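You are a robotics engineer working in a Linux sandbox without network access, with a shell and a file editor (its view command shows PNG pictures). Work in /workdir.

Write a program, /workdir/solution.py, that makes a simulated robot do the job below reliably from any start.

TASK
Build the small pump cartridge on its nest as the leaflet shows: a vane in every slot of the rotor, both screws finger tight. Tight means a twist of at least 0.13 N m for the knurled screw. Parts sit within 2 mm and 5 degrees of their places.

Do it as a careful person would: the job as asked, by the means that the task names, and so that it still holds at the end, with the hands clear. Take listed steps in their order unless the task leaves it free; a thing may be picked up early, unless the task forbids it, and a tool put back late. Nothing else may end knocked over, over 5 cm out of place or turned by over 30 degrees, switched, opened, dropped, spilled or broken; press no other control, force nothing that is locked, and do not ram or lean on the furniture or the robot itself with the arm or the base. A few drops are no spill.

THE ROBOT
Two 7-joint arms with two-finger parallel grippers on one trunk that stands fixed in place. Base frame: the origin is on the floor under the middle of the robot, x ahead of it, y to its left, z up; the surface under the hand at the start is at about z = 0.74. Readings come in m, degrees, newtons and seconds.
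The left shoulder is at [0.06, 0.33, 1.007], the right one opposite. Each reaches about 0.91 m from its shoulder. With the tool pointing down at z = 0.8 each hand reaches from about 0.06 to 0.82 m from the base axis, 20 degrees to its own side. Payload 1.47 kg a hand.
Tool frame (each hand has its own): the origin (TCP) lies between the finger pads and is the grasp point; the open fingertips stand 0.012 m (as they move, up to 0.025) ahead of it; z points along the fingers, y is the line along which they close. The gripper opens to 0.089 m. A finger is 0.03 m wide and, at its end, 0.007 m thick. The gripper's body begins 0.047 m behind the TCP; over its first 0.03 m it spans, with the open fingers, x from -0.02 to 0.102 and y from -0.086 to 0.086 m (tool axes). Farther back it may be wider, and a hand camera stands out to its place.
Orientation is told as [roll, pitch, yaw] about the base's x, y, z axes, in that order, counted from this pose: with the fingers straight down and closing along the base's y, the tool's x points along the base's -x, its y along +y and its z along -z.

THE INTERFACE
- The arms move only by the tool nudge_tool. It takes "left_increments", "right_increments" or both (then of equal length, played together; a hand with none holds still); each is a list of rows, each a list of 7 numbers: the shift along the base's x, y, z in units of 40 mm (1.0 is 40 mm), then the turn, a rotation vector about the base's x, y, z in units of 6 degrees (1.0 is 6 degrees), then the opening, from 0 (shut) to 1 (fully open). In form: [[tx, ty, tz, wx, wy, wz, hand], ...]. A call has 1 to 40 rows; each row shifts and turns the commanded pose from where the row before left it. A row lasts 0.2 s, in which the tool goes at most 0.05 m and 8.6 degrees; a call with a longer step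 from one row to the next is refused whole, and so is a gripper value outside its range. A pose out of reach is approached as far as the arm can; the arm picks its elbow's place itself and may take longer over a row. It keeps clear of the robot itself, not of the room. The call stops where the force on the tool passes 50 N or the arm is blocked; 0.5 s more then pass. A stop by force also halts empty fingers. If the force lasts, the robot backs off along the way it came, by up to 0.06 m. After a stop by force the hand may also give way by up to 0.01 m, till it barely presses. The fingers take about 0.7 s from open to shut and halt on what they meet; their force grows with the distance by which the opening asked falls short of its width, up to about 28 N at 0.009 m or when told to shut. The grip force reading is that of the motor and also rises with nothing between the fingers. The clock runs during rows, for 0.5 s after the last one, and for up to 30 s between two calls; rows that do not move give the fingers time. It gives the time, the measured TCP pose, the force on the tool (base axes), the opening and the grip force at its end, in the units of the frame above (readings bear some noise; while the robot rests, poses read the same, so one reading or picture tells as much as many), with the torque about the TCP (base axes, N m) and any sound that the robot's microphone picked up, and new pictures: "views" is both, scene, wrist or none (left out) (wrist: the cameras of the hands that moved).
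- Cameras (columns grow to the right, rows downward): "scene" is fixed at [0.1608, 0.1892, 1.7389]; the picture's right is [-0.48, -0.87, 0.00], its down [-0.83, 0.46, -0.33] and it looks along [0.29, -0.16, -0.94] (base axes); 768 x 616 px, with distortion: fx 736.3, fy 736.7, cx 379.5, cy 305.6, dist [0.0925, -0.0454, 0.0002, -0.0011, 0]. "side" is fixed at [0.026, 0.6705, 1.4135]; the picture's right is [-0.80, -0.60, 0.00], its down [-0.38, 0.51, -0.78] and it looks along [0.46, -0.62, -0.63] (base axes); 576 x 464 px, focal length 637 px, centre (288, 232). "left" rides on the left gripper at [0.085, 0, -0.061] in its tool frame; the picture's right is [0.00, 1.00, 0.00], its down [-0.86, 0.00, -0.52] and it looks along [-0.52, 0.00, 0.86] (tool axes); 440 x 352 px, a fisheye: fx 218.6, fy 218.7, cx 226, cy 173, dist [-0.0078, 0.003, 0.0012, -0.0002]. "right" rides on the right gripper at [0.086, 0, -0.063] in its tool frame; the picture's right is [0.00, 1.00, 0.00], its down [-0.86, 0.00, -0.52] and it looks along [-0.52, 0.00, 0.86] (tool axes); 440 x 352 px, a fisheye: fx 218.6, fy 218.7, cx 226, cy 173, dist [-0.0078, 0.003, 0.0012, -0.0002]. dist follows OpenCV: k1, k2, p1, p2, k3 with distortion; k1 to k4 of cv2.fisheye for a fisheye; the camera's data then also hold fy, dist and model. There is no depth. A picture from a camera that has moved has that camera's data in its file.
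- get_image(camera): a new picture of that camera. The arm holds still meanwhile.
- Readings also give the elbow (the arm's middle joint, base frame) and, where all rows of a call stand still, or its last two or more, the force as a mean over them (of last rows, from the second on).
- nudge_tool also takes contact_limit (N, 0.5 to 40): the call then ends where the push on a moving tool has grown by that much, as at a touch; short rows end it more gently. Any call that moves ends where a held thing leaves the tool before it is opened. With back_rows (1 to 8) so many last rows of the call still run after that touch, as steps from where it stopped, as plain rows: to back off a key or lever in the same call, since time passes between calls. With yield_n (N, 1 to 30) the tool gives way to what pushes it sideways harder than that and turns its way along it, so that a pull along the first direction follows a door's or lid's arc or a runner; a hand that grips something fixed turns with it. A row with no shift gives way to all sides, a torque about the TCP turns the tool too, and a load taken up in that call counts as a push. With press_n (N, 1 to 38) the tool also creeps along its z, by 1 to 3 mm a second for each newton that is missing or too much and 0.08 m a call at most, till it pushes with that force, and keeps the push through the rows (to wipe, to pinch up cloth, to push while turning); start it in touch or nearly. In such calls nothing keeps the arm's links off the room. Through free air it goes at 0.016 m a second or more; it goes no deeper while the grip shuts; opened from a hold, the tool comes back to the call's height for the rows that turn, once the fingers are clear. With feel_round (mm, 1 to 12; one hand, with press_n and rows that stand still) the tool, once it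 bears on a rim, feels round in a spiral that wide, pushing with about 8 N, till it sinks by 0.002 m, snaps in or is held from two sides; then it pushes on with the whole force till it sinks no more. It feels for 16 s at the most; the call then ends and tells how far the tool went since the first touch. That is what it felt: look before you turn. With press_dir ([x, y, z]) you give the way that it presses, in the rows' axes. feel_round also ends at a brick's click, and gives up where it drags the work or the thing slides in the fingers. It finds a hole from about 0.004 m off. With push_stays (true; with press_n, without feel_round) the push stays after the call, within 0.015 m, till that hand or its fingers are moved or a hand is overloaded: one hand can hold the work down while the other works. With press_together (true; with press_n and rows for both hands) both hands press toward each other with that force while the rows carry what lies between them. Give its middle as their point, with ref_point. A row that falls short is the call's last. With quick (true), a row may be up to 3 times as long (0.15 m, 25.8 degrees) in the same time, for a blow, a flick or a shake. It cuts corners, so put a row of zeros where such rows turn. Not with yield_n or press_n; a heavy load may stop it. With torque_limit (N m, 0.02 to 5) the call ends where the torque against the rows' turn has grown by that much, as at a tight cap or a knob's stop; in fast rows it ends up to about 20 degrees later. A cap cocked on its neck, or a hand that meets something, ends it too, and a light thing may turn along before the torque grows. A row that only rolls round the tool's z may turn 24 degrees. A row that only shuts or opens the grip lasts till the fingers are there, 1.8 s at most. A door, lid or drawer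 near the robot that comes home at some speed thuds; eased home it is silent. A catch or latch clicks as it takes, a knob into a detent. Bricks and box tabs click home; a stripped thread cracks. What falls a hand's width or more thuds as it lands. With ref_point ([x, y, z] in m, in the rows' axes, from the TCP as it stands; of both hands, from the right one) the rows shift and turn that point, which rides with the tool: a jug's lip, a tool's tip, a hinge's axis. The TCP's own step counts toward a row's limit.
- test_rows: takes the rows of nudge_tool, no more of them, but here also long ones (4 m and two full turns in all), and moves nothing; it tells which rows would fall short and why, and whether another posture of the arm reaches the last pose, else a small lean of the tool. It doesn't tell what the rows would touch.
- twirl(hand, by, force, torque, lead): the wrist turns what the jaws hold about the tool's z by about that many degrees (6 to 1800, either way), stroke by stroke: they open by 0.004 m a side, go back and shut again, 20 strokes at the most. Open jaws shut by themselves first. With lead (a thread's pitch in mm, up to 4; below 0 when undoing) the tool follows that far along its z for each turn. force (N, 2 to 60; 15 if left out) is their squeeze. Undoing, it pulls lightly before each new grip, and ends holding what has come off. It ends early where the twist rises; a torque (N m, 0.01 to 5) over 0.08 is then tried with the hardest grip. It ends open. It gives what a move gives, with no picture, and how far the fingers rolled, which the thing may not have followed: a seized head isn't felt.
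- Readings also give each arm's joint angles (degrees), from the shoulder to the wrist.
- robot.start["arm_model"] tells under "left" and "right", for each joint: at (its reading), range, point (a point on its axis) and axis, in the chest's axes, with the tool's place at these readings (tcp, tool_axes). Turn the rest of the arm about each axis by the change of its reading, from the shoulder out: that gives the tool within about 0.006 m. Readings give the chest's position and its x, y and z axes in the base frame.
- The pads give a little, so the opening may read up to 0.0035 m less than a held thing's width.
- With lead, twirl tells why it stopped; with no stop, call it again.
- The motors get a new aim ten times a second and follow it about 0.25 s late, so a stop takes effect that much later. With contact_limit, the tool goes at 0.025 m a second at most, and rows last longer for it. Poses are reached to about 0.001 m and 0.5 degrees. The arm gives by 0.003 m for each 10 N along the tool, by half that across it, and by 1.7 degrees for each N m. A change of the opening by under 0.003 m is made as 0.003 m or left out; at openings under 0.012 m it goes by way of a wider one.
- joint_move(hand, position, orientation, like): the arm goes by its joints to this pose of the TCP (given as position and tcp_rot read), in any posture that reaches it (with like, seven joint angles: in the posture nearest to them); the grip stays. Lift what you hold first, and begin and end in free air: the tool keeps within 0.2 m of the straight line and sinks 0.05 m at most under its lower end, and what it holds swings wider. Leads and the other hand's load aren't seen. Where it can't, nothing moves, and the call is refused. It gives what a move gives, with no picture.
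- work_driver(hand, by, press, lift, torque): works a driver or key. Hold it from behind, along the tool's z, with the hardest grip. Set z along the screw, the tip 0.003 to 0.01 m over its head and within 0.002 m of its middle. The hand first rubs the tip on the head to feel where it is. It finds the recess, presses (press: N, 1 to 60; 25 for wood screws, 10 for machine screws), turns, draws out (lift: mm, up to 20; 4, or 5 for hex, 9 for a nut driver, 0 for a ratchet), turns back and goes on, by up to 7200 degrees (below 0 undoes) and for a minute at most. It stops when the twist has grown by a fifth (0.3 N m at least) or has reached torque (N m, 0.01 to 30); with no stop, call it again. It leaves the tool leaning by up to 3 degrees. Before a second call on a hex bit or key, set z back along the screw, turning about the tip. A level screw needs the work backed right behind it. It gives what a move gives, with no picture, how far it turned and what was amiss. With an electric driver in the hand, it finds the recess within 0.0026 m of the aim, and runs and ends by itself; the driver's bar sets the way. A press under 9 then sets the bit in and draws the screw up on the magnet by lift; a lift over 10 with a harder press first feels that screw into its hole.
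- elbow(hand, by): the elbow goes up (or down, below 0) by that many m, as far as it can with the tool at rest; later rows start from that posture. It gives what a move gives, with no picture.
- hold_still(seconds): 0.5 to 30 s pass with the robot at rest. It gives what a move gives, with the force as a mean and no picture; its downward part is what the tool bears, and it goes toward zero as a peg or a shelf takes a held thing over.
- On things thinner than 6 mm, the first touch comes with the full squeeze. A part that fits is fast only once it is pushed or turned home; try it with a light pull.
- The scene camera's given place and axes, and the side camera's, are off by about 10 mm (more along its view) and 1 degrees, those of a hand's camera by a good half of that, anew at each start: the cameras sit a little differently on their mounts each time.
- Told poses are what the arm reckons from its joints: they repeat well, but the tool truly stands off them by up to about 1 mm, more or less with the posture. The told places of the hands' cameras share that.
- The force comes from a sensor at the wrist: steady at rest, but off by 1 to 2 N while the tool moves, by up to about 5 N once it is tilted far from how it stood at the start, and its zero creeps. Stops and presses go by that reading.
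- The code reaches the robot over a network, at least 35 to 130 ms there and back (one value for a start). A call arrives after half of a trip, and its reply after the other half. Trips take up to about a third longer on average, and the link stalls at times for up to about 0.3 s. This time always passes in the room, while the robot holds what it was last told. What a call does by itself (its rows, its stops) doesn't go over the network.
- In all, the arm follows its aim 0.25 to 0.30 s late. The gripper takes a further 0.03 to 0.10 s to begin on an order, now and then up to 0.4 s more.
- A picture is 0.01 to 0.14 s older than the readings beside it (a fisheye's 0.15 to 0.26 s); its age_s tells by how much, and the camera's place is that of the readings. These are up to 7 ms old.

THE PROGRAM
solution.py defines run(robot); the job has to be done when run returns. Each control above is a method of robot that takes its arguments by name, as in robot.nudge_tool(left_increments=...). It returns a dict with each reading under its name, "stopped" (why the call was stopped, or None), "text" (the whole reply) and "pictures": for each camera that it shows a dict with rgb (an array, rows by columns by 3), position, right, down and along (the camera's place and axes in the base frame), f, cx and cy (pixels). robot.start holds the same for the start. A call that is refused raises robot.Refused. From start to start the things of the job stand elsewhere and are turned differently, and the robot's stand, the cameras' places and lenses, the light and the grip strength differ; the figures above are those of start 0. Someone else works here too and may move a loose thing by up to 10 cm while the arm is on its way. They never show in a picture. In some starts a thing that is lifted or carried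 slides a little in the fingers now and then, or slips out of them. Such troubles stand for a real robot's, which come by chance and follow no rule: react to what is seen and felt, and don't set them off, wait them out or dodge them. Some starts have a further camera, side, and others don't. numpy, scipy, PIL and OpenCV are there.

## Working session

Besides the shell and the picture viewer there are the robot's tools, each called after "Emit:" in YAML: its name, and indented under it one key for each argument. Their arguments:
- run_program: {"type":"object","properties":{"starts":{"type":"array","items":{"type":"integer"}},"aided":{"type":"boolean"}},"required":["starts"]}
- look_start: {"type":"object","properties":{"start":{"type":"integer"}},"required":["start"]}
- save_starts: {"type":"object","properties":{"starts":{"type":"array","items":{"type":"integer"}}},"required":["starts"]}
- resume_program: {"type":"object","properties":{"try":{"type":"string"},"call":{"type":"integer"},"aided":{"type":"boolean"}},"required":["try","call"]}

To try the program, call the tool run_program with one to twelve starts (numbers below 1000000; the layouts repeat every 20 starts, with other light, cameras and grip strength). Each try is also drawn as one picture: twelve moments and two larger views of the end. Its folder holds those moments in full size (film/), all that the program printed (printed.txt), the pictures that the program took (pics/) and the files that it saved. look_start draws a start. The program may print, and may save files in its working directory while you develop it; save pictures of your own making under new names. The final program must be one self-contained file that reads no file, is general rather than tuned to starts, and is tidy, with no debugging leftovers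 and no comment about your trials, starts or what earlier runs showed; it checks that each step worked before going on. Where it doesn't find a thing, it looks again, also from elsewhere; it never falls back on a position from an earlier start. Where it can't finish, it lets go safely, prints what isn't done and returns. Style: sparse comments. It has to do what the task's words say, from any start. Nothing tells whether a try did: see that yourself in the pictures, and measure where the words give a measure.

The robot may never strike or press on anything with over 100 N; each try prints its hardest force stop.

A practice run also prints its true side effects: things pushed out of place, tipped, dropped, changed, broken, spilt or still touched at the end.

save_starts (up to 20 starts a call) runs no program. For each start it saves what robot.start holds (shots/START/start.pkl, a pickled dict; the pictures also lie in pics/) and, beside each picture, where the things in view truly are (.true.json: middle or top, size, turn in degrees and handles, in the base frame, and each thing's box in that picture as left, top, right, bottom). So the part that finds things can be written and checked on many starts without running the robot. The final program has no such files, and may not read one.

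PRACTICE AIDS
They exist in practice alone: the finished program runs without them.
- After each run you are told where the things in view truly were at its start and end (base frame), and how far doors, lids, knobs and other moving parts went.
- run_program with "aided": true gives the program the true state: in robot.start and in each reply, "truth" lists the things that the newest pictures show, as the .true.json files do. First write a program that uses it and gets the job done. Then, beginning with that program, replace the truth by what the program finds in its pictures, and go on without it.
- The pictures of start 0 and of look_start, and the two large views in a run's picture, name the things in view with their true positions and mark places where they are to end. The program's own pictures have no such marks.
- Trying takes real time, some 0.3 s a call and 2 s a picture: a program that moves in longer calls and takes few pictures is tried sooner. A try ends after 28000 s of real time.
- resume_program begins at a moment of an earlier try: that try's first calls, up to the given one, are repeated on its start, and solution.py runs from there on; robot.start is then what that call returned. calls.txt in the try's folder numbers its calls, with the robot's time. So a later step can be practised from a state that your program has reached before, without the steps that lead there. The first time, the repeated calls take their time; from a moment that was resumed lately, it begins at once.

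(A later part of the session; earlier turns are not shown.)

```bash
cd /workdir; cat src/a_shapes.py src/b_vision.py
```

```text
"""Builds the small pump cartridge on its nest. Lengths are in mm, angles in degrees."""
import collections
import functools
import itertools
import math

import cv2
import numpy as np
from scipy.optimize import least_squares
from scipy.spatial.transform import Rotation

TABLE = 740.0
UP = np.array([0.0, 0.0, 1.0])


# ---------------------------------------------------------------- frames

def turn(vector):
    return Rotation.from_rotvec(np.asarray(vector, float), degrees=True).as_matrix()


def frame(position=(0, 0, 0), rotation=np.eye(3)):
    pose = np.eye(4)
    pose[:3, :3], pose[:3, 3] = rotation, position
    return pose


def flat(x=0.0, y=0.0, z=0.0, yaw=0.0):
    return frame((x, y, z), turn((0, 0, yaw)))


def twist(six):
    return frame(six[:3], turn(six[3:6]))


def untwist(pose):
    return np.r_[pose[:3, 3], Rotation.from_matrix(pose[:3, :3]).as_rotvec(degrees=True)]


def inverse(pose):
    return frame(-pose[:3, :3].T @ pose[:3, 3], pose[:3, :3].T)


def apply(pose, points):
    return np.asarray(points, float) @ pose[:3, :3].T + pose[:3, 3]


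def shifted(pose, by):
    return frame(pose[:3, 3] + by, pose[:3, :3])


def bearing(vector):
    return math.degrees(math.atan2(vector[1], vector[0]))


def yaw_of(pose):
    return bearing(pose[:3, 0])


def lean_of(pose):
    return math.degrees(math.acos(np.clip(pose[2, 2], -1, 1)))


def polar(radius, angle):
    return np.array([radius * math.cos(math.radians(angle)), radius * math.sin(math.radians(angle)), 0.0])


def wrap(angle, period=360.0):
    return (angle + period / 2) % period - period / 2


def apart(a, b):
    return float(np.hypot(*(a[:2, 3] - b[:2, 3])))


# ---------------------------------------------------------------- the parts, as edges (point, tangent)

def arc(radius, z, count, centre=(0, 0), span=(0, 360), minor=None):
    a = np.radians(span[0] + (span[1] - span[0]) * (np.arange(count) + 0.5) / count)
    minor = minor or radius
    along = np.stack([-radius * np.sin(a), minor * np.cos(a), 0 * a], 1)
    points = np.stack([centre[0] + radius * np.cos(a), centre[1] + minor * np.sin(a), z + 0 * a], 1)
    return np.hstack([points, along / np.linalg.norm(along, axis=1, keepdims=True)])


def line(a, b, count):
    a, b = np.array(a, float), np.array(b, float)
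    steps = (np.arange(count)[:, None] + 0.5) / count
    return np.hstack([a + steps * (b - a), np.tile((b - a) / np.linalg.norm(b - a), (count, 1))])


def moved(pose, edges):
    return np.hstack([apply(pose, edges[:, :3]), edges[:, 3:] @ pose[:3, :3].T])


def around(count, *edges):
    return np.vstack([moved(flat(yaw=360 * k / count), np.vstack(edges)) for k in range(count)])


def rectangle(a, b, z, counts, corner):
    return around(2, line((a - corner, b, z), (corner - a, b, z), counts[0]),
                  line((a, corner - b, z), (a, b - corner, z), counts[1]))


def brim(edges, cap):
    """Edges between a wall, which faces to their right, and a top (cap 1) or a bottom (cap -1)."""
    return np.hstack([edges, np.cross(edges[:, 3:], UP), np.tile(cap * UP, (len(edges), 1))])


def brims(edges, foot, top):
    return [brim(moved(flat(z=z), edges), cap) for z, cap in ((foot, -1), (top, 1))]


def corner_post(x, y, foot, top, count):
    return np.hstack([line((x, y, foot), (x, y, top), count), np.tile([np.sign(x), 0, 0, 0, np.sign(y), 0], (count, 1))])


class Shape:
    """Edges on top; creases (edges with the normals of both faces), which count where they are outline; upright
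    cylinders (x, y, radius, foot, top) whose flanks show; and such cylinders that hide what is behind them."""

    def __init__(self, edges, period, creases=(), flanks=(), solids=()):
        self.edges, self.creases = np.vstack([np.zeros((0, 6)), *edges]), np.vstack([np.zeros((0, 12)), *creases])
        self.period, self.flanks, self.solids = period, list(flanks), list(solids)
        self.points = np.vstack([self.edges[:, :3], self.creases[:, :3]])
        self.radius, self.middle = np.hypot(*self.points[:, :2].T).max(), UP * self.points[:, 2].max() / 2

    def seen_from(self, eye):
        facing = np.einsum("nij,nj->ni", self.creases[:, 6:].reshape(-1, 2, 3), eye - self.creases[:, :3]) > 0
        edges = [self.edges[self.edges[:, 2] < eye[2]], self.creases[facing[:, 0] != facing[:, 1], :6]]
        for x, y, radius, foot, top in self.flanks:
            distance = max(np.hypot(eye[0] - x, eye[1] - y), radius + 1e-3)
            for sign in (-1, 1):
                at = polar(radius, bearing(eye - (x, y, 0)) + sign * math.degrees(math.acos(radius / distance)))
                edges.append(line(at + (x, y, foot), at + (x, y, top), max(2, int((top - foot) / 2))))
        edges = np.vstack(edges)
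        return edges[~hidden(edges[:, :3], eye, self.solids)]

    def beyond(self, edges):
        """Where the long sides of a slender part would run on past its ends; no edge should be there."""
        half = self.middle[2]
        sides = edges[(np.abs(edges[:, 5]) > 0.5) & (self.radius < half)]
        sides = np.vstack([moved(flat(z=z), sides) for z in (-2 * half - 4, 2 * half + 4)])
        return sides[np.abs(sides[:, 2] - half) < half + 22]


def hidden(points, eye, solids):
    result = np.zeros(len(points), bool)
    ray = eye - points
    rise = np.where(np.abs(ray[:, 2]) < 1e-6, 1e-6, ray[:, 2])
    for x, y, radius, foot, top in solids:
        ends = np.sort([(foot - points[:, 2]) / rise, (top - 0.3 - points[:, 2]) / rise], axis=0)
        offset = points[:, :2] - (x, y)
        nearest = -(offset * ray[:, :2]).sum(1) / np.maximum((ray[:, :2] ** 2).sum(1), 1e-9)
        at = np.clip(nearest, np.maximum(ends[0], 0), ends[1])
        result |= (ends[1] > 0) & (np.hypot(*(offset + at[:, None] * ray[:, :2]).T) < radius - 0.2)
    return result


RIM, HOLE_CIRCLE = 41.5, 35.3
DOWEL_ANGLES, SCREW_ANGLES = (90, 270), (45, 225)


def holes(z, radius):
    return around(2, *[arc(radius, z, 12, polar(HOLE_CIRCLE, a)) for a in (45, 90)])


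def notched_rim(z):
    return around(2, arc(RIM, z, 36, span=(21, 159)), line((29.5, 13.4, z), (38, 13.4, z), 4),
                  line((28.1, -11, z), (28.1, 11, z), 8), line((38, -13.4, z), (29.5, -13.4, z), 4))


NEST = Shape([rectangle(69.7, 49.8, 8.1, (28, 20), 7), arc(43.7, 27.5, 70), arc(5.2, 63.4, 12),
              around(2, arc(23.2, 27.5, 10, span=(-42, 42)), line((11, 18.3, 27.5), (-11, 18.3, 27.5), 8))],
             180, flanks=[(0, 0, 43.7, 10, 26)], solids=[(0, 0, 43.7, 8, 27.5), (0, 0, 7.5, 27.5, 61)])
PLATE = Shape([notched_rim(21.1), holes(21.1, 3.4), arc(8.6, 21.1, 20)], 180)
RING = Shape([arc(RIM, 24, 80), moved(flat(yaw=135), arc(30.8, 24, 56, minor=27.7)), holes(24, 3.3)],
             180, [brim(arc(RIM, 0.3, 70), -1)], flanks=[(0, 0, RIM, 2, 22)])
ROTOR = Shape([arc(8.05, 24, 20),
               around(10, arc(26.4, 24, 4, span=(8, 28)), line((17, 2.35, 24), (25.5, 2.35, 24), 4),
                      line((25.5, -2.35, 24), (17, -2.35, 24), 4), line((15.25, -1, 24), (15.25, 1, 24), 2))], 36)
COVER = Shape([notched_rim(12.1), holes(12.1, 3.4), arc(8.07, 26.1, 20), arc(18.9, 26.1, 32)],
              180, solids=[(0, 0, 19.0, 12, 26.1)])

VANE = Shape([rectangle(5.2, 1.7, 23.8, (8, 3), 0.5)], 180)
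DOWEL = Shape([arc(2.4, 53, 12)], 1, flanks=[(0, 0, 3, 20, 52)])
SCREW = Shape([arc(9.0, 70.7, 24)], 1, flanks=[(0, 0, 9.2, 54, 69), (0, 0, 5.75, 39, 52), (0, 0, 2.9, 19, 37)],
              solids=[(0, 0, 9.0, 53, 70), (0, 0, 5.6, 38, 53)])
LOOSE_VANE = Shape([], 180, brims(rectangle(5.35, 1.85, 0, (6, 2), 0.5), 0.15, 23.85)
                   + [corner_post(x, y, 1, 23, 11) for x in (-5.35, 5.35) for y in (-1.85, 1.85)])
LOOSE_DOWEL = Shape([], 1, brims(arc(2.0, 0, 10), 0.4, 52.6), [(0, 0, 2.7, 1, 52)])
LOOSE_SCREW = Shape([], 1, [brim(arc(8.8, 70.4, 24), 1), brim(arc(2.6, 0.2, 10), -1)],
                    [(0, 0, 8.8, 54, 69), (0, 0, 5.3, 39, 52), (0, 0, 2.7, 1, 37)],
                    [(0, 0, 8.7, 53, 70), (0, 0, 5.2, 38, 53), (0, 0, 2.6, 0, 38)])

VANE_POCKETS = [flat(x, y, 5) for x in (-20, 20) for y in (-68, -34, 0, 34, 68)]
DOWEL_POCKETS = [flat(x, 0, 5) for x in (-60, -20)]
SCREW_POCKETS = [flat(x, 0, 5) for x in (20, 60)]
VANE_TRAY = Shape([], 180, brims(rectangle(37.85, 87.8, 0, (20, 34), 4), 1, 12.8))
PIN_TRAY = Shape([], 180, brims(rectangle(77.85, 24.9, 0, (32, 16), 4), 1, 22.4))


# ---------------------------------------------------------------- pictures

class View:
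    def __init__(self, picture, pose=None):
        u, _, vt = np.linalg.svd(np.column_stack([picture[k] for k in ("right", "down", "along")]))
        self.told = frame(1000 * np.asarray(picture["position"], float), u @ vt)
        self.pose = self.told if pose is None else pose
        self.focal = np.array([picture["f"], picture.get("fy", picture["f"])], float)
        self.centre = np.array([picture["cx"], picture["cy"]], float)
        self.lens = np.r_[np.asarray(picture.get("dist", []), float), np.zeros(5)]
        self.fisheye = picture.get("model") == "fisheye"
        rgb = np.asarray(picture["rgb"], np.float32)
        self.rgb = rgb * (160 / max(np.percentile(rgb, 70), 20)).astype(np.float32)
        self.usable = np.zeros(rgb.shape[:2], np.uint8)
        self.usable[4:-4, 4:-4] = 1
        self.posts = None
        if self.fisheye:
            rows, columns = np.indices(rgb.shape[:2])
            self.usable[np.hypot(columns - self.centre[0], rows - self.centre[1]) > self.focal[0]] = 0

    def pixels(self, local):
        k = self.lens
        if self.fisheye:
            r = np.hypot(local[..., 0], local[..., 1]) + 1e-9
            t = np.arctan2(r, local[..., 2])
            t2 = t * t
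            scale = t * (1 + t2 * (k[0] + t2 * (k[1] + t2 * (k[2] + t2 * k[3])))) / r
            return local[..., :2] * scale[..., None] * self.focal + self.centre
        x, y = (np.clip(local[..., i] / np.maximum(local[..., 2], 1), -1, 1) for i in (0, 1))
        r2 = x * x + y * y
        scale = 1 + r2 * (k[0] + r2 * (k[1] + r2 * k[4]))
        return self.centre + self.focal * np.stack([x * scale + 2 * k[2] * x * y + k[3] * (r2 + 2 * x * x),
                                                    y * scale + k[2] * (r2 + 2 * y * y) + 2 * k[3] * x * y], -1)

    def project(self, points):
        return self.pixels(apply(inverse(self.pose), points))

    def index(self, pixels):
        index = np.clip(np.round(pixels), 0, np.array(self.usable.shape[::-1]) - 1).astype(int)
        return index[..., 1], index[..., 0]

    def shows(self, pixels):
        return self.usable[self.index(pixels)] > 0

    def edges(self, shape, pose):
        """The edges of a shape that show, for its pose in the camera's frame; posts hide what is behind them."""
        edges = shape.seen_from(inverse(pose)[:3, 3])
        edges = edges[self.shows(self.pixels(apply(pose, edges[:, :3])))]
        if self.posts is None or not len(edges):
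            return edges
        points = apply(self.pose @ pose, edges[:, :3])
        ray = (self.pose[:3, 3] - points) / (self.pose[2, 3] - points[:, 2:])
        beside, above = gaps((points + np.arange(2.5, 90, 4)[:, None, None] * ray).reshape(-1, 3), self.posts)
        return edges[~((beside < 0) & (above < 0)).any(1).reshape(-1, len(edges)).any(0)]

    def strokes(self, edges):
        """For edges in the camera's frame: their pixels and directions."""
        at = self.pixels(edges[:, :3])
        along = self.pixels(edges[:, :3] + 0.05 * edges[:, 3:]) - at
        return at, along / (np.linalg.norm(along, axis=1, keepdims=True) + 1e-12)

    def field(self):
        return edge_field(self.rgb, self.usable, 0.8)

    def sample(self, pixels, method=cv2.INTER_LINEAR):
        pixels = pixels.astype(np.float32)
        return cv2.remap(self.rgb, pixels[..., 0], pixels[..., 1], method, borderMode=cv2.BORDER_REPLICATE)

    def mask(self, points, margin=2):
        hull = cv2.convexHull(np.round(self.project(points)).astype(np.int32))
        cv2.fillConvexPoly(self.usable, hull, 0)
        cv2.polylines(self.usable, [hull], True, 0, 2 * margin + 1)

    def discount(self, shape, pose):
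        """Leaves out the edges of a known thing, so that they are not taken for another's."""
        edges = moved(pose, self.edges(shape, inverse(self.pose) @ pose))
        ends = self.project(edges[:, None, :3] + np.array([[-2.0], [2.0]]) * edges[:, None, 3:])
        cv2.polylines(self.usable, np.round(16 * ends).astype(np.int32), False, 0, 2, shift=4)

    def plan(self, centre, z, half, step):
        """The picture laid on a level plane: columns run along x, rows along y."""
        x, y = np.meshgrid(*[centre[i] + step * np.arange(-half[i], half[i] + 1) for i in (0, 1)])
        pixels = self.project(np.stack([x, y, z + 0 * x], -1))
        return self.sample(pixels), self.shows(pixels)


def edge_field(picture, valid, spread=0.0, soft=4.0):
    """Edge directions as doubled angles, so that it does not matter which side is the brighter."""
    picture = cv2.GaussianBlur(picture, (0, 0), 0.8)
    gx, gy = (cv2.Sobel(picture, cv2.CV_32F, *order) / 8 for order in ((1, 0), (0, 1)))
    field = np.dstack([(gx * gx - gy * gy).mean(2), 2 * (gx * gy).mean(2)])
    if spread:
        field = cv2.GaussianBlur(field, (0, 0), spread)
    return field * (valid / (np.linalg.norm(field, axis=2) + soft * soft))[..., None].astype(np.float32)


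def stamp(edges, half, step):
    kernel = np.zeros((2 * half + 1, 2 * half + 1, 2), np.float32)
    angle = 2 * np.arctan2(edges[:, 4], edges[:, 3])
    value = -np.stack([np.cos(angle), np.sin(angle)], 1)
    at = edges[:, :2] / step + half
    low = np.floor(at).astype(int)
    for corner in itertools.product((0, 1), repeat=2):
        share = np.abs(1 - np.array(corner) - (at - low)).prod(1, keepdims=True)
        np.add.at(kernel, (low[:, 1] + corner[1], low[:, 0] + corner[0]), value * share)
    return kernel


def peaks(best, best_yaw, centre, step, z, gap, count):
    found = []
    for _ in range(count):
        row, column = np.unravel_index(best.argmax(), best.shape)
        x, y = np.array(centre[:2]) + step * (np.array([column, row]) - np.array(best.shape[::-1]) // 2)
        found.append((float(best[row, column]), flat(x, y, z, best_yaw[row, column])))
        cv2.circle(best, (int(column), int(row)), int(gap / step), -1.0, -1)
    return found


def search(view, shape, centre, reach, step, z=TABLE, yaws=None, count=1):
    """The best level poses of a shape within reach of a centre, each with its score."""
    half = int(shape.radius / step) + 2
    window = np.ceil(np.broadcast_to(reach, 2) / step).astype(int)
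    if yaws is None:
        yaws = np.linspace(0, shape.period, int(math.radians(shape.period) * shape.radius / step / 2) + 1, False)
    layers = [(edge_field(*view.plan(centre, z + height, window + half, step)),
               shape.edges[np.abs(shape.edges[:, 2] - height) < 1e-6])
              for height in np.unique(shape.edges[:, 2].round(6))]
    scores = np.array([sum(cv2.matchTemplate(field, stamp(moved(flat(yaw=yaw), edges), half, step), cv2.TM_CCORR)
                           for field, edges in layers) for yaw in yaws]) / len(shape.edges)
    return peaks(scores.max(0), np.asarray(yaws)[scores.argmax(0)], centre, step, z, 0.6 * shape.radius, count)


def search_blue(view, sides, height, centre, reach, step=2.5, count=2):
    """The best poses of a blue block that stands free on the bench."""
    margin = 10.0
    half = int((np.hypot(*sides) + 1.5 * margin) / step) + 1
    window = np.ceil(np.broadcast_to(reach, 2) / step).astype(int)
    picture, valid = view.plan(centre, TABLE + 0.7 * height, window + half, step)
    blueness = (picture[..., 2] - picture[..., 0]) / (picture[..., 2] + picture[..., 0] + 20)
    blue = (np.clip((blueness - np.median(blueness[valid]) - 0.08) / 0.1, 0, 1) * valid).astype(np.float32)
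    x, y = step * (np.indices((2 * half + 1,) * 2)[::-1] - half)
    yaws, scores = np.arange(0, 180, 3.0), []
    for yaw in yaws:
        c, s = polar(1, yaw)[:2]
        outside = np.maximum(np.abs(c * x + s * y) - sides[0], np.abs(c * y - s * x) - sides[1])
        inner, border = outside < 0, (outside > 2) & (outside < margin)
        kernel = inner / inner.sum() - border / border.sum()
        scores.append(cv2.matchTemplate(blue, kernel.astype(np.float32), cv2.TM_CCORR))
    scores = np.array(scores)
    return peaks(scores.max(0), yaws[scores.argmax(0)], centre, step, TABLE, 60, count)


def trace(view, edges, radius):
    """For edges in the camera's frame: the nearest edge in the picture, its normal and a weight."""
    at, along = view.strokes(edges)
    normal = np.stack([along[:, 1], -along[:, 0]], 1)
    steps = np.arange(-radius - 1, radius + 1.01, 0.25)
    across = at[:, None] + steps[None, :, None] * normal[:, None]
    profile = sum(view.sample(across + k * along[:, None], cv2.INTER_CUBIC) for k in (-0.8, 0, 0.8)) / 3
    slope = np.sqrt(((profile[:, 4:] - profile[:, :-4]) ** 2).mean(2))
    steps = steps[2:-2]
    crest = np.zeros(slope.shape, bool)
    crest[:, 1:-1] = (slope[:, 1:-1] >= slope[:, 2:]) & (slope[:, 1:-1] >= slope[:, :-2])
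    merit = crest * np.sqrt(slope) * np.exp(-0.5 * (steps / (0.9 * radius)) ** 2)
    rows, best = np.arange(len(at)), np.clip(merit.argmax(1), 1, len(steps) - 2)
    before, peak, after = (slope[rows, best + k] for k in (-1, 0, 1))
    offset = steps[best] + 0.25 * np.clip(0.5 * (before - after) / (before - 2 * peak + after - 1e-9), -1, 1)
    weight = crest[rows, best] * np.clip((peak - 3) / 12, 0, 1)
    return at + offset[:, None] * normal, normal, weight


def refine(sights, spread, radii, start=None):
    """Fits parameters (zero expected, within spread) so that shapes meet the edges in pictures.

    A sight is (view, shape, function from the parameters to the shape's pose in the camera's frame).
    Returns the parameters and the share of the visible edges that were met."""
    spread = np.asarray(spread, float)
    x = np.zeros(len(spread)) if start is None else np.array(start, float)
    share = 0.0
    for radius in radii:
        jacobians, misses, weights = [], [], []
        for view, shape, locate in sights:
            pose = locate(x)
            edges = view.edges(shape, pose)
            if len(edges) < 3:
                continue
            target, normal, weight = trace(view, moved(pose, edges), radius)
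            miss = [((view.pixels(apply(p, edges[:, :3])) - target) * normal).sum(1)
                    for p in [pose] + [locate(x + 1e-3 * unit) for unit in np.eye(len(x))]]
            jacobians.append((np.array(miss[1:]) - miss[0]).T / 1e-3)
            misses.append(miss[0])
            weights.append(weight)
        if not misses:
            return x, 0.0
        jacobian, miss, weight = np.vstack(jacobians), np.concatenate(misses), np.concatenate(weights)
        change = np.zeros(len(x))
        for _ in range(6):
            trust = weight / (1 + ((miss + jacobian @ change) / (0.3 * radius)) ** 2)
            change = -np.linalg.solve(jacobian.T @ (jacobian * trust[:, None]) + np.diag(spread ** -2.0),
                                      jacobian.T @ (trust * miss) + x / spread ** 2)
        x = x + change
        share = float(np.mean((np.abs(miss + jacobian @ change) < 0.7) & (weight > 0.15)))
    return x, share


def fit(views, shape, guess, spread, radii=(4, 3, 2, 1.5, 1.5)):
    """The pose of one shape near a guess; spread is (x, y, z, roll, pitch, yaw) in the shape's frame."""
    sights = [(view, shape, lambda x, local=inverse(view.pose) @ guess: local @ twist(x)) for view in views]
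    x, share = refine(sights, spread, radii)
    return guess @ twist(x), share


def fit_loose(views, shape, guess, spread, radii=(3, 2, 1.5, 1.5)):
    """The pose of a shape in any attitude, and how well it is borne out; spread is in the base's axes."""
    middle = frame(apply(guess, shape.middle))

    def pose(x):
        return middle @ twist(x) @ inverse(middle) @ guess

    x, share = refine([(view, shape, lambda x, eye=inverse(view.pose): eye @ pose(x)) for view in views], spread, radii)
    return pose(x), math.sqrt(share * max(evidence(views, shape, pose(x)), 0))


def evidence(views, shape, pose):
    """How well the pictures' edges run along those of a shape, on all its sides: 1 at best, about 0 by chance."""
    total, count = np.zeros(6), np.zeros(6)
    for view in views:
        local = inverse(view.pose) @ pose
        own = view.edges(shape, local)
        edges = np.vstack([own, shape.beyond(own)])
        at, along = view.strokes(moved(local, edges))
        field = view.field[view.index(at)]
        agreement = field[:, 0] * (along[:, 1] ** 2 - along[:, 0] ** 2) - 2 * field[:, 1] * along.prod(1)
        left = np.cross(edges[:, :3], inverse(local)[:3, 3])[:, 2] > 0
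        side = np.where(np.abs(edges[:, 5]) > 0.5, 2 + left, edges[:, 2] > shape.middle[2])
        side[len(own):] += 2
        total += np.bincount(side, agreement, 6)
        count += np.bincount(side, minlength=6)
    mean, sides = total[:4].sum() / (count[:4].sum() + 0.4 * len(shape.points)), total / (count + 3)
    if len(shape.edges):
        return mean
    return (mean + sides[:4][count[:4] > 3].min(initial=mean)) / 2 - 0.6 * max(sides[4:].min(), 0)


class Stack:
    """The edges that several views show on level planes round a place. Only true edges coincide."""

    def __init__(self, views, centre, reach, step):
        self.views, self.centre, self.step = views, np.asarray(centre[:2], float), step
        self.window, self.margin, self.layers = int(reach / step), int(60 / step), {}
        rows, columns = np.indices((2 * self.window + 1,) * 2) - self.window
        self.grid = np.stack([centre[0] + step * columns, centre[1] + step * rows, 0.0 * rows], -1)

    def layer(self, z):
        if z not in self.layers:
            plans = [view.plan(self.centre, z, [self.window + self.margin] * 2, self.step) for view in self.views]
            seen = np.maximum(sum(valid.astype(np.float32) for _, valid in plans), len(plans) / 2)
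            self.layers[z] = cv2.split(sum(edge_field(*plan) for plan in plans) / seen[..., None])
        return self.layers[z]

    def search(self, shape, rest, period, allowed, gap, count):
        """The best poses that differ from one pose by a shift along the bench and a turn about the vertical."""
        edges = np.vstack([shape.seen_from(apply(inverse(rest), polar(300, a) + UP * (TABLE + 700))) for a in (45, 225)])
        edges = np.unique(edges, axis=0)
        edges = np.vstack([np.c_[moved(rest, part), np.full(len(part), weight)]
                           for part, weight in ((edges, 1), (shape.beyond(edges), -0.7))])
        edges = edges[(np.abs(edges[:, 5]) < 0.75) & (edges[:, 2] > TABLE - 1)]
        edges = edges[::len(edges) // 80 + 1]
        rows, columns = (np.flatnonzero(allowed.any(axis)) for axis in (1, 0))
        box = np.s_[rows[0]:rows[-1] + 1, columns[0]:columns[-1] + 1]
        radius = np.hypot(*edges[:, :2].T).max()
        yaws = np.linspace(0, period, int(math.radians(period) * radius / self.step / 1.5) + 1, False)
        scores = np.zeros((len(yaws), *allowed[box].shape), np.float32)
        for score, yaw in zip(scores, yaws):
            for (x, y, z, u, v, _), weight in zip(moved(flat(yaw=yaw), edges[:, :6]), edges[:, 6]):
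                row, column = (self.margin + round(value / self.step) for value in (y, x))
                for field, factor in zip(self.layer(2 * round(z / 2)), (v * v - u * u, -2 * u * v)):
                    cv2.scaleAdd(field[row:, column:][box], weight * factor, score, score)
        best, best_yaw = np.full(allowed.shape, -1e3, np.float32), np.zeros(allowed.shape)
        best[box], best_yaw[box] = np.where(allowed[box], scores.max(0), -1e3), yaws[scores.argmax(0)]
        return [pose @ rest for score, pose in peaks(best, best_yaw, self.centre, self.step, 0, gap, count) if score > 0]
```

```bash
cd /workdir; cat src/c_arm.py src/d_things.py
```

```text
# ---------------------------------------------------------------- the arms
# A hand's frame has its origin at the TCP, z up the fingers, y along the closing line, the camera at -x.

OPEN = 88.8
REACH = 648.5
HIGH = TABLE + 190
BODY = [((-106, -60), (-22, 22), (44, 70)), ((-60, 24), (-48, 48), (47, 80)), ((24, 60), (-20, 20), (79, 130))]


class Trouble(Exception):
    pass


class Lost(Trouble):
    """The part is not where it was thought to be."""


class Stuck(Trouble):
    """Nothing more can be done with the part for now."""


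class Cramped(Stuck):
    """There is no room for the fingers at the part."""


def fingertip(width):
    """How far the fingertips stand below the TCP."""
    return float(np.interp(width, (0, 9, 22, 44, 66, 78, 89), (24.3, 24.8, 24.8, 23.3, 19.5, 16.2, 12.0)))


def block(x, y, z, counts=(2, 2, 2)):
    return np.array(list(itertools.product(*[np.linspace(*span, n) for span, n in zip((x, y, z), counts)])))


def hand_boxes(width, tip=None):
    tip, half = -(tip or fingertip(width)), width / 2
    return [((-x, x), (s * half, s * (half + y)), z) for s in (-1, 1)
            for x, y, z in ((15, 7, (tip, tip + 20)), (16, 13, (tip + 17, tip + 45)), (18, 43, (tip + 38, 50)))]


def hand_points(width, opening):
    """The underside and the back of a hand that shuts from an opening to a width."""
    boxes = hand_boxes(width)[::3] + hand_boxes(opening) + BODY
    points = [line((15, y, -22), (19, y, 44), 10)[:, :3] for y in (-opening / 2 - 7, opening / 2 + 7)]
    points += [arc(45, z, 7, span=(-90, 90))[:, :3] for z in range(80, 300, 15)]
    for x, y, z in boxes:
        step = 3 if z[0] < 0 else 7
        points.append(block(x, y, z, [int(abs(b - a) / step) + 2 for a, b in (x, y)] + [1]))
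    return np.vstack(points)


def split(pose):
    """A rotation as a lean (rotation vector) after a yaw."""
    axis = np.cross(UP, pose[:3, 2])
    lean = axis / (np.linalg.norm(axis) + 1e-12) * lean_of(pose)
    return lean, yaw_of(turn(-lean) @ pose[:3, :3])


class Arm:
    def __init__(self, robot, side):
        self.robot, self.side = robot, side
        self.sign = 1 if side == "left" else -1
        chest = 1000 * np.array(robot.start["chest position"])
        self.shoulder = chest + 1000 * np.array(robot.start["arm_model"][side]["point"][0])
        self.read(robot.start)
        self.mount = inverse(self.pose) @ View(robot.start["pictures"][side]).told
        self.opening = min(self.width, OPEN)
        self.aim, self.readings = self.pose, 1
        self.load, self.grasped, self.gape, self.nest = None, 0.0, OPEN, None

    def read(self, reply):
        def value(name):
            return np.array(reply[f"{self.side}_{name}"], float)
        self.pose = frame(1000 * value("position"), Rotation.from_euler("xyz", value("tcp_rot"), degrees=True).as_matrix())
        self.force, self.torque = value("wrist_force"), value("wrist_torque")
        self.width, self.joints = 1000 * float(value("gripper_width")), value("joint angles")
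        self.reply = reply
        return reply

    def heading(self, pose):
        return bearing(pose[:3, 3] - self.shoulder)

    def winding(self, pose):
        """The turn of the last joint from its stop, 0 to 360."""
        return (self.sign * (split(pose)[1] - self.heading(pose))) % 360

    def slack(self, pose):
        """How much farther the arm could stretch at this pose."""
        offset = apply(pose, (0, 0, 247)) - self.shoulder
        along = offset @ pose[:3, 2]
        return REACH - math.hypot(along, np.linalg.norm(offset - along * pose[:3, 2]) - 76)

    def reaches(self, pose, slack=12):
        outward = pose[:3, 2] @ polar(1, self.heading(pose))
        return self.slack(pose) > slack and 20 < self.winding(pose) < 335 and abs(outward) < 0.5

    def rows_to(self, goals, speed, spin=8.2):
        rows, pose = [], self.aim
        wound = self.joints[6] + 180 + wrap(self.winding(pose) - self.joints[6] - 180)
        for goal in goals:
            (lean, yaw), (goal_lean, goal_yaw) = split(pose), split(goal)
            swing = self.sign * (self.winding(goal) - wound) + self.heading(goal) - self.heading(pose)
            if abs(wrap(goal_yaw - yaw)) < 10 and abs(swing) > 180 and abs(wrap(wound)) < 15:
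                swing = wrap(goal_yaw - yaw)
            wound += self.sign * (swing - self.heading(goal) + self.heading(pose))
            shift = goal[:3, 3] - pose[:3, 3]
            length = max(np.linalg.norm(shift) / speed, math.hypot(swing, np.linalg.norm(goal_lean - lean)) / spin)
            sizes = np.ones(max(1, math.ceil(length)))
            if length > 1:
                sizes = np.r_[0.5, np.ones(math.ceil(length) - 1), 0.5]
            start, previous = pose[:3, 3], pose
            for part in np.cumsum(sizes) / sizes.sum():
                pose = frame(start + part * shift, turn(lean + part * (goal_lean - lean)) @ turn((0, 0, yaw + part * swing)))
                spun = Rotation.from_matrix(pose[:3, :3] @ previous[:3, :3].T).as_rotvec(degrees=True)
                rows.append([*(pose[:3, 3] - previous[:3, 3]) / 40, *spun / 6, self.opening / OPEN])
                previous = pose
        return rows

    def still(self, count):
        return [[0, 0, 0, 0, 0, 0, self.opening / OPEN]] * count

    def send(self, rows, **options):
        """Plays rows and keeps track of the commanded pose, round which the joints' steps scatter the true one."""
        for first in range(0, len(rows), 40):
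            part = np.array(rows[first:first + 40], float)
            self.read(self.robot.nudge_tool(**{f"{self.side}_increments": part.tolist()}, **options))
            stopped, path = self.reply["stopped"], [self.aim]
            for row in np.repeat(part / 10, 10, axis=0):
                path.append(frame(path[-1][:3, 3] + 40 * row[:3], turn(6 * row[3:6]) @ path[-1][:3, :3]))
            self.aim = min(path, key=lambda pose: sum(self.miss(pose))) if stopped else path[-1]
            distance, angle = self.miss(self.aim)
            if distance > 2.5 and "contact_limit" not in options or angle > 1.5 or "press_n" in options \
                    or "measured" in (stopped or ""):
                self.aim, self.readings = self.pose, 1
            elif np.abs(part[:, :6]).sum() > 0.05 and not options:
                self.readings = min(self.readings + 1, 5)
                self.aim = self.aim @ twist(untwist(inverse(self.aim) @ self.pose) / self.readings)
            if self.load and ("left the tool" in (stopped or "") or self.width < 0.6 * self.grasped):
                raise Lost(f"the {self.load.name} slipped out of the fingers")
            if stopped:
                return stopped

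    def go(self, *goals, speed=40, rest=0, **options):
        return self.send(self.rows_to(goals, speed) + self.still(rest), **options)

    def twisted(self):
        return abs(self.joints[0] + self.sign * self.heading(self.pose)) > 50

    def swing(self, goal):
        """Goes high over a goal by the joints, and arrives with the elbow up."""
        if self.aim[2, 3] < HIGH - 5:
            self.rise(HIGH - self.aim[2, 3], 25 if self.load else 40)
        goal = shifted(goal, UP * max(0, HIGH - goal[2, 3]))
        while self.slack(goal) < 10:
            goal = shifted(goal, -polar(5, self.heading(goal)))
        like = [-self.sign * self.heading(goal), 0, 0, 100, 0, 20, self.winding(goal) - 180]
        try:
            self.read(self.robot.joint_move(hand=self.side, position=(goal[:3, 3] / 1000).tolist(), like=like,
                                            orientation=Rotation.from_matrix(goal[:3, :3]).as_euler("xyz", True).tolist()))
            self.aim, self.readings = self.pose, 1
            log("swing", self.side, self.joints.round(), self.miss(goal)[0].round(1))
        except self.robot.Refused as refusal:
            log("STOP refused", refusal)
            self.go(goal)

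    def miss(self, goal):
        error = untwist(inverse(self.pose) @ goal)
        return np.linalg.norm(error[:3]), np.linalg.norm(error[3:])

    def settle(self, goal, tolerance=0.35):
        """Tries aims close to the goal until the hand stands over it."""
        nudge = np.zeros(3)
        for attempt in range(6):
            error = (goal[:3, 3] - self.pose[:3, 3]) * (1, 1, 0)
            if np.linalg.norm(error) < tolerance + 0.04 * attempt:
                break
            nudge = 0.6 * (nudge + error)
            self.go(shifted(goal, nudge + UP * 0.4 * (attempt % 3)), speed=10, rest=1)

    def rise(self, by, speed=8, rest=1):
        self.go(shifted(self.aim, UP * by), speed=speed, rest=rest)

    def push(self, goal, speed=2, limit=6):
        """Goes down to a goal, giving way sideways, until it is there or gets no farther."""
        rest, stalls = self.force, 0
        while stalls < 2:
            height = self.pose[2, 3]
            if not self.go(goal, speed=speed, contact_limit=limit):
                return True
            log("   push", (self.pose[:3, 3] - goal[:3, 3]), self.force - rest, self.torque)
            goal = shifted(goal, 0.12 * (self.force - rest) * (1, 1, 0))
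            stalls = stalls + 1 if height - self.pose[2, 3] < 0.6 else 0
            if self.pose[2, 3] - goal[2, 3] < 2.5:
                break
        return False

    def lower(self, height, speed=2, limit=6):
        return self.push(shifted(self.aim, UP * (height - self.aim[2, 3])), speed, limit)

    def feel(self, width):
        self.send(self.still(3), press_n=8, feel_round=width, press_dir=[0, 0, -1])

    def grip(self, opening, rest=1):
        self.opening = float(np.clip(opening, 0, OPEN))
        self.send(self.still(1 + rest))

    def twirl(self, by, torque):
        self.read(self.robot.twirl(hand=self.side, by=by, force=15, torque=torque, lead=math.copysign(1.0, by)))
        self.aim, self.readings, self.opening = self.pose, 1, self.width
        return self.reply["stopped"]

    def look(self):
        view = View(self.robot.get_image(camera=self.side)["pictures"][self.side], self.pose @ self.mount)
        view.hand = self.pose
        for box in hand_boxes(self.width):
            view.mask(apply(self.pose, block(*box)), 1)
        view.mask(apply(self.pose, block((-40, 40), (-50, 50), (46, 55), (2, 5, 2))))
        return view


# ---------------------------------------------------------------- the things on the bench

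def disc(radius, top, x=0, y=0):
    return x, y, 0, 0, radius, top


def slab(half_x, half_y, top, radius=0):
    return 0, 0, half_x - radius, half_y - radius, radius, top


class Kind:
    """bodies are upright rounded boxes. A part is gripped across width, at one of the closing directions and
    offsets along the pads, with the fingertips at height tip. When it has fallen, it is known by its outline."""

    def __init__(self, name, shape, bodies, width=0, opening=0, tip=0, closings=(), offsets=(0,), outline=None):
        self.name, self.shape, self.bodies, self.outline = name, shape, bodies, outline or shape
        self.width, self.opening, self.tip, self.closings, self.offsets = width, opening, tip, closings, offsets
        self.height = max(body[5] for body in bodies)
        self.hull = np.vstack([shape.points, shape.points * (1, 1, 0)] if outline is None else [outline.points] + [
            arc(radius + 0.3, z, int(2.5 * radius))[:, :3] for _, _, radius, foot, top in outline.flanks
            for z in np.linspace(foot, top, int((top - foot) / 4) + 1)])


ANY = range(0, 180, 10)
BOLTS = [disc(6, 13, x, y) for x in (-58, 58) for y in (-38, 38)]
KINDS = {kind.name: kind for kind in (
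    Kind("nest", NEST, [slab(70, 50, 8, 7), disc(43.7, 27.5), disc(7.5, 63.4), *BOLTS]),
    Kind("vane tray", VANE_TRAY, [slab(38, 88, 12.8)]),
    Kind("pin tray", PIN_TRAY, [slab(78, 25, 22.6)]),
    Kind("plate", PLATE, [disc(RIM, 21.1)], 83, OPEN, 11.5, range(30, 151, 10)),
    Kind("dowel", DOWEL, [disc(3, 53)], 6, 18, 26, ANY, outline=LOOSE_DOWEL),
    Kind("ring", RING, [disc(RIM, 24)], 83, OPEN, 3, ANY),
    Kind("rotor", ROTOR, [disc(26.5, 24)], 53, 65, 11, range(0, 180, 36)),
    Kind("vane", VANE, [slab(5.5, 2, 24)], 4, 14, 10.5, (90,), (-9.5, 0, 9.5), LOOSE_VANE),
    Kind("cover", COVER, [disc(RIM, 12.1), disc(18.9, 26.1)], 37.8, 50, 14.1, ANY),
    Kind("screw", SCREW, [disc(9.3, 70.7)], 18.5, 30, 54, ANY, outline=LOOSE_SCREW))}
PLATE_TOP, RING_TOP, SCREW_TOP = 40.0, 64.0, 106.3
TIGHT = 0.2

# How a fallen part may lie, as (lean of its axis, spin about it): level on something, or propped against it.
RESTS = {"vane": ([(0, 0), (90, 0), (90, 90)], [(70, 0), (45, 0), (20, 0), (70, 90), (90, 30), (90, 60)]),
         "dowel": ([(0, 0), (90, 0)], [(75, 0), (55, 0)]),
         "screw": ([(83.2, 0)], [(65, 0), (100, 0), (115, 0)])}
DISC_RESTS = ([(0, 0)], [(12, 0), (25, 0), (40, 0), (55, 0)])
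HELD, FREE = (3, 3, 0.02, 0.02, 0.02, 8), (4, 4, 4, 12, 12, 12)
VANE_CIRCLE, SLOT_ROOT, RING_BORE = 21.3, 15.25, (30.8, 27.7)


class Thing:
    def __init__(self, name, local=np.eye(4), parent=None):
        self.kind, self.name, self.local, self.parent = KINDS[name], name, local, parent
        self.lost, self.misses, self.sighted = False, [], []

    @property
    def pose(self):
        return self.local if self.parent is None else self.parent.pose @ self.local

    @property
    def hull(self):
        return apply(self.pose, self.kind.hull)

    def put(self, pose, parent=None):
        self.local, self.parent = pose if parent is None else inverse(parent.pose) @ pose, parent

    def posts(self):
        pose = self.pose
        if lean_of(pose) > 8:
            hull = self.hull
            centre, sides, yaw = cv2.minAreaRect(hull[:, :2].astype(np.float32))
            return [(*centre, math.radians(yaw), sides[0] / 2, sides[1] / 2, 0, hull[:, 2].max())]
        return [(*apply(pose, (x, y, 0))[:2], math.radians(yaw_of(pose)), *sizes, pose[2, 3] + top)
                for x, y, *sizes, top in self.kind.bodies]


class Seat:
    """A place for a part, in the frame of its host. The part meets the host at entry over that place,
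    and the fingertips have to stay above floor."""

    def __init__(self, host, local, entry, floor=TABLE):
        self.host, self.local, self.entry, self.floor = host, local, entry, floor

    @property
    def pose(self):
        return self.local if self.host is None else self.host.pose @ self.local


def gaps(points, posts):
    """For every point and post: how far the point is beside the post, and how far above it."""
    dx, dy = (points[:, None, i] - posts[:, i] for i in (0, 1))
    c, s = np.cos(posts[:, 2]), np.sin(posts[:, 2])
    u, v = np.abs(c * dx + s * dy) - posts[:, 3], np.abs(c * dy - s * dx) - posts[:, 4]
    inside = np.minimum(np.maximum(u, v), 0)
    return np.hypot(np.maximum(u, 0), np.maximum(v, 0)) + inside - posts[:, 5], points[:, None, 2] - posts[:, 6]


def ground(points, posts, margin=0.0):
    """The height of what is under points."""
    return np.where(gaps(points, posts)[0] < margin, posts[:, 6], TABLE).max(1)


def can_rest(points, posts):
    """Whether a solid with these points lies on the bench or on posts, neither in them nor about to fall."""
    gap = np.minimum(np.maximum(*gaps(points, posts)).min(1), points[:, 2] - TABLE)
    middle, contacts = points.mean(0), points[gap < 2.5, :2].astype(np.float32)
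    return (gap.min() > -2.5 and np.maximum(*gaps(middle[None], posts)).min() > 1 and len(contacts) > 2
            and cv2.pointPolygonTest(cv2.convexHull(contacts), tuple(middle[:2]), True) > -1.5)


def clearance(points, posts):
    """The least gap; heights count threefold, since they are better known."""
    low = points[points[:, 2] < posts[:, 6].max() + 7]
    beside, above = gaps(low, posts[posts[:, 6] > points[:, 2].min() - 5])
    return min(np.maximum(beside, 3 * above).min(initial=20), 3 * (points[:, 2].min() - TABLE))


def lowest_finger(hand, width):
    return apply(hand, [(x, 0, -fingertip(width)) for x in (-15, 15)])[:, 2].min()


def resting(kind, rotation, x, y, level):
    hull = kind.hull @ rotation.T
    return frame((*((x, y) - (rotation @ kind.outline.middle)[:2]), level - hull[:, 2].min()), rotation)


def end_for_end(part):
    """The poses that describe a part equally well."""
    middle = frame(part.kind.outline.middle)
    return [part.pose @ middle @ twist((0, 0, 0, roll, 0, 0)) @ inverse(middle)
            for roll in ((0,) if part.name == "screw" else (0, 180))]


# ---------------------------------------------------------------- grasps

# The part's pose, the hand's pose in that frame, the width held, the opening on the way, and a cost.
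Grasp = collections.namedtuple("Grasp", "part hand width opening cost")


def pads(x, y, z, closing, tilt, width):
    """The hand whose fingertips have their middle at a point."""
    return flat(x, y, z, closing - 90) @ frame(rotation=turn((0, tilt, 0))) @ flat(z=fingertip(width))


def upright_grasps(part):
    kind = part.kind
    for tilt, closing, half, offset, lift in itertools.product(
            (0, 6, -6, 12, -12, 18, -18, 25, -25), kind.closings, (0, 180), kind.offsets,
            (0, 3.5) if part.name == "vane" else (0,)):
        height = kind.tip + lift + 8 * math.sin(math.radians(abs(tilt)))
        hand = pads(*polar(offset, closing + half - 90)[:2], height, closing + half, tilt, kind.width)
        yield Grasp(part.pose, hand, kind.width, kind.opening, abs(tilt) + 0.2 * abs(offset) + 5 * lift)


def low_hand(corner, axis, width):
    """The hand that lies far over towards an axis, camera up, with the low corner of its fingertips at a point."""
    side = polar(1, bearing(axis) + 90)
    return (frame(corner, np.column_stack([axis, side, np.cross(axis, side)]) @ turn((0, 63, 0)))
            @ frame((-15, 0, fingertip(width))))


def upending_grasps(part):
    """For a part that lies down: low and by one end, so that a quarter turn of the hand stands it up."""
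    kind = part.kind
    for pose in end_for_end(part):
        if part.name == "vane" and np.abs(pose[2, :2]).max() < 0.99:
            continue
        width = 11 if part.name == "vane" and abs(pose[2, 1]) > 0.5 else kind.width
        corner = apply(pose, UP * (kind.height - (6.5 if part.name == "vane" else 12)))
        corner[2] = max(part.hull[:, 2].min() + 0.6, corner[2] - 5)
        yield Grasp(pose, inverse(pose) @ low_hand(corner, pose[:3, 2], width), width, width + 10, 0)


def lifting_grasps(part):
    """For a small part however it lies: from above, by whatever bit of it the fingers can get at."""
    kind, pose = part.kind, part.pose
    if part.name == "vane":
        core, spans = part.hull, [(bearing(axis), width) for axis, width in zip(pose[:3, :3].T, (11, 4, 24))
                                  if abs(axis[2]) < 0.45]
    else:
        core = apply(pose, line(UP * (54 if part.name == "screw" else 1), UP * (kind.height - 1), 30)[:, :3])
        spans = [(bearing(pose[:3, 2]) + 90, kind.width)]
    for (closing, width), half, tilt, offset, lift in itertools.product(
            spans, (0, 180), (0, 4, -4, 12, -12, 25, -25), range(-36, 37, 4), (1, 4, 7, 11, 16, 22)):
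        hand = pads(*core.mean(0) + polar(offset, closing + 90), closing + half, tilt, width)
        hand = shifted(hand, UP * (part.hull[:, 2].min() + lift - lowest_finger(hand, width)))
        x, _, z = apply(inverse(hand), core).T
        held = (np.abs(x) < 14.5) & (z > -fingertip(width))
        bite = min(np.ptp(x[held]), 12) * min(z[held].max() + fingertip(width), 5) if held.any() else 0
        if bite > 11:
            yield Grasp(pose, inverse(pose) @ hand, width, width + 10, 300 / bite + 0.3 * abs(tilt) + 0.1 * abs(offset))
```

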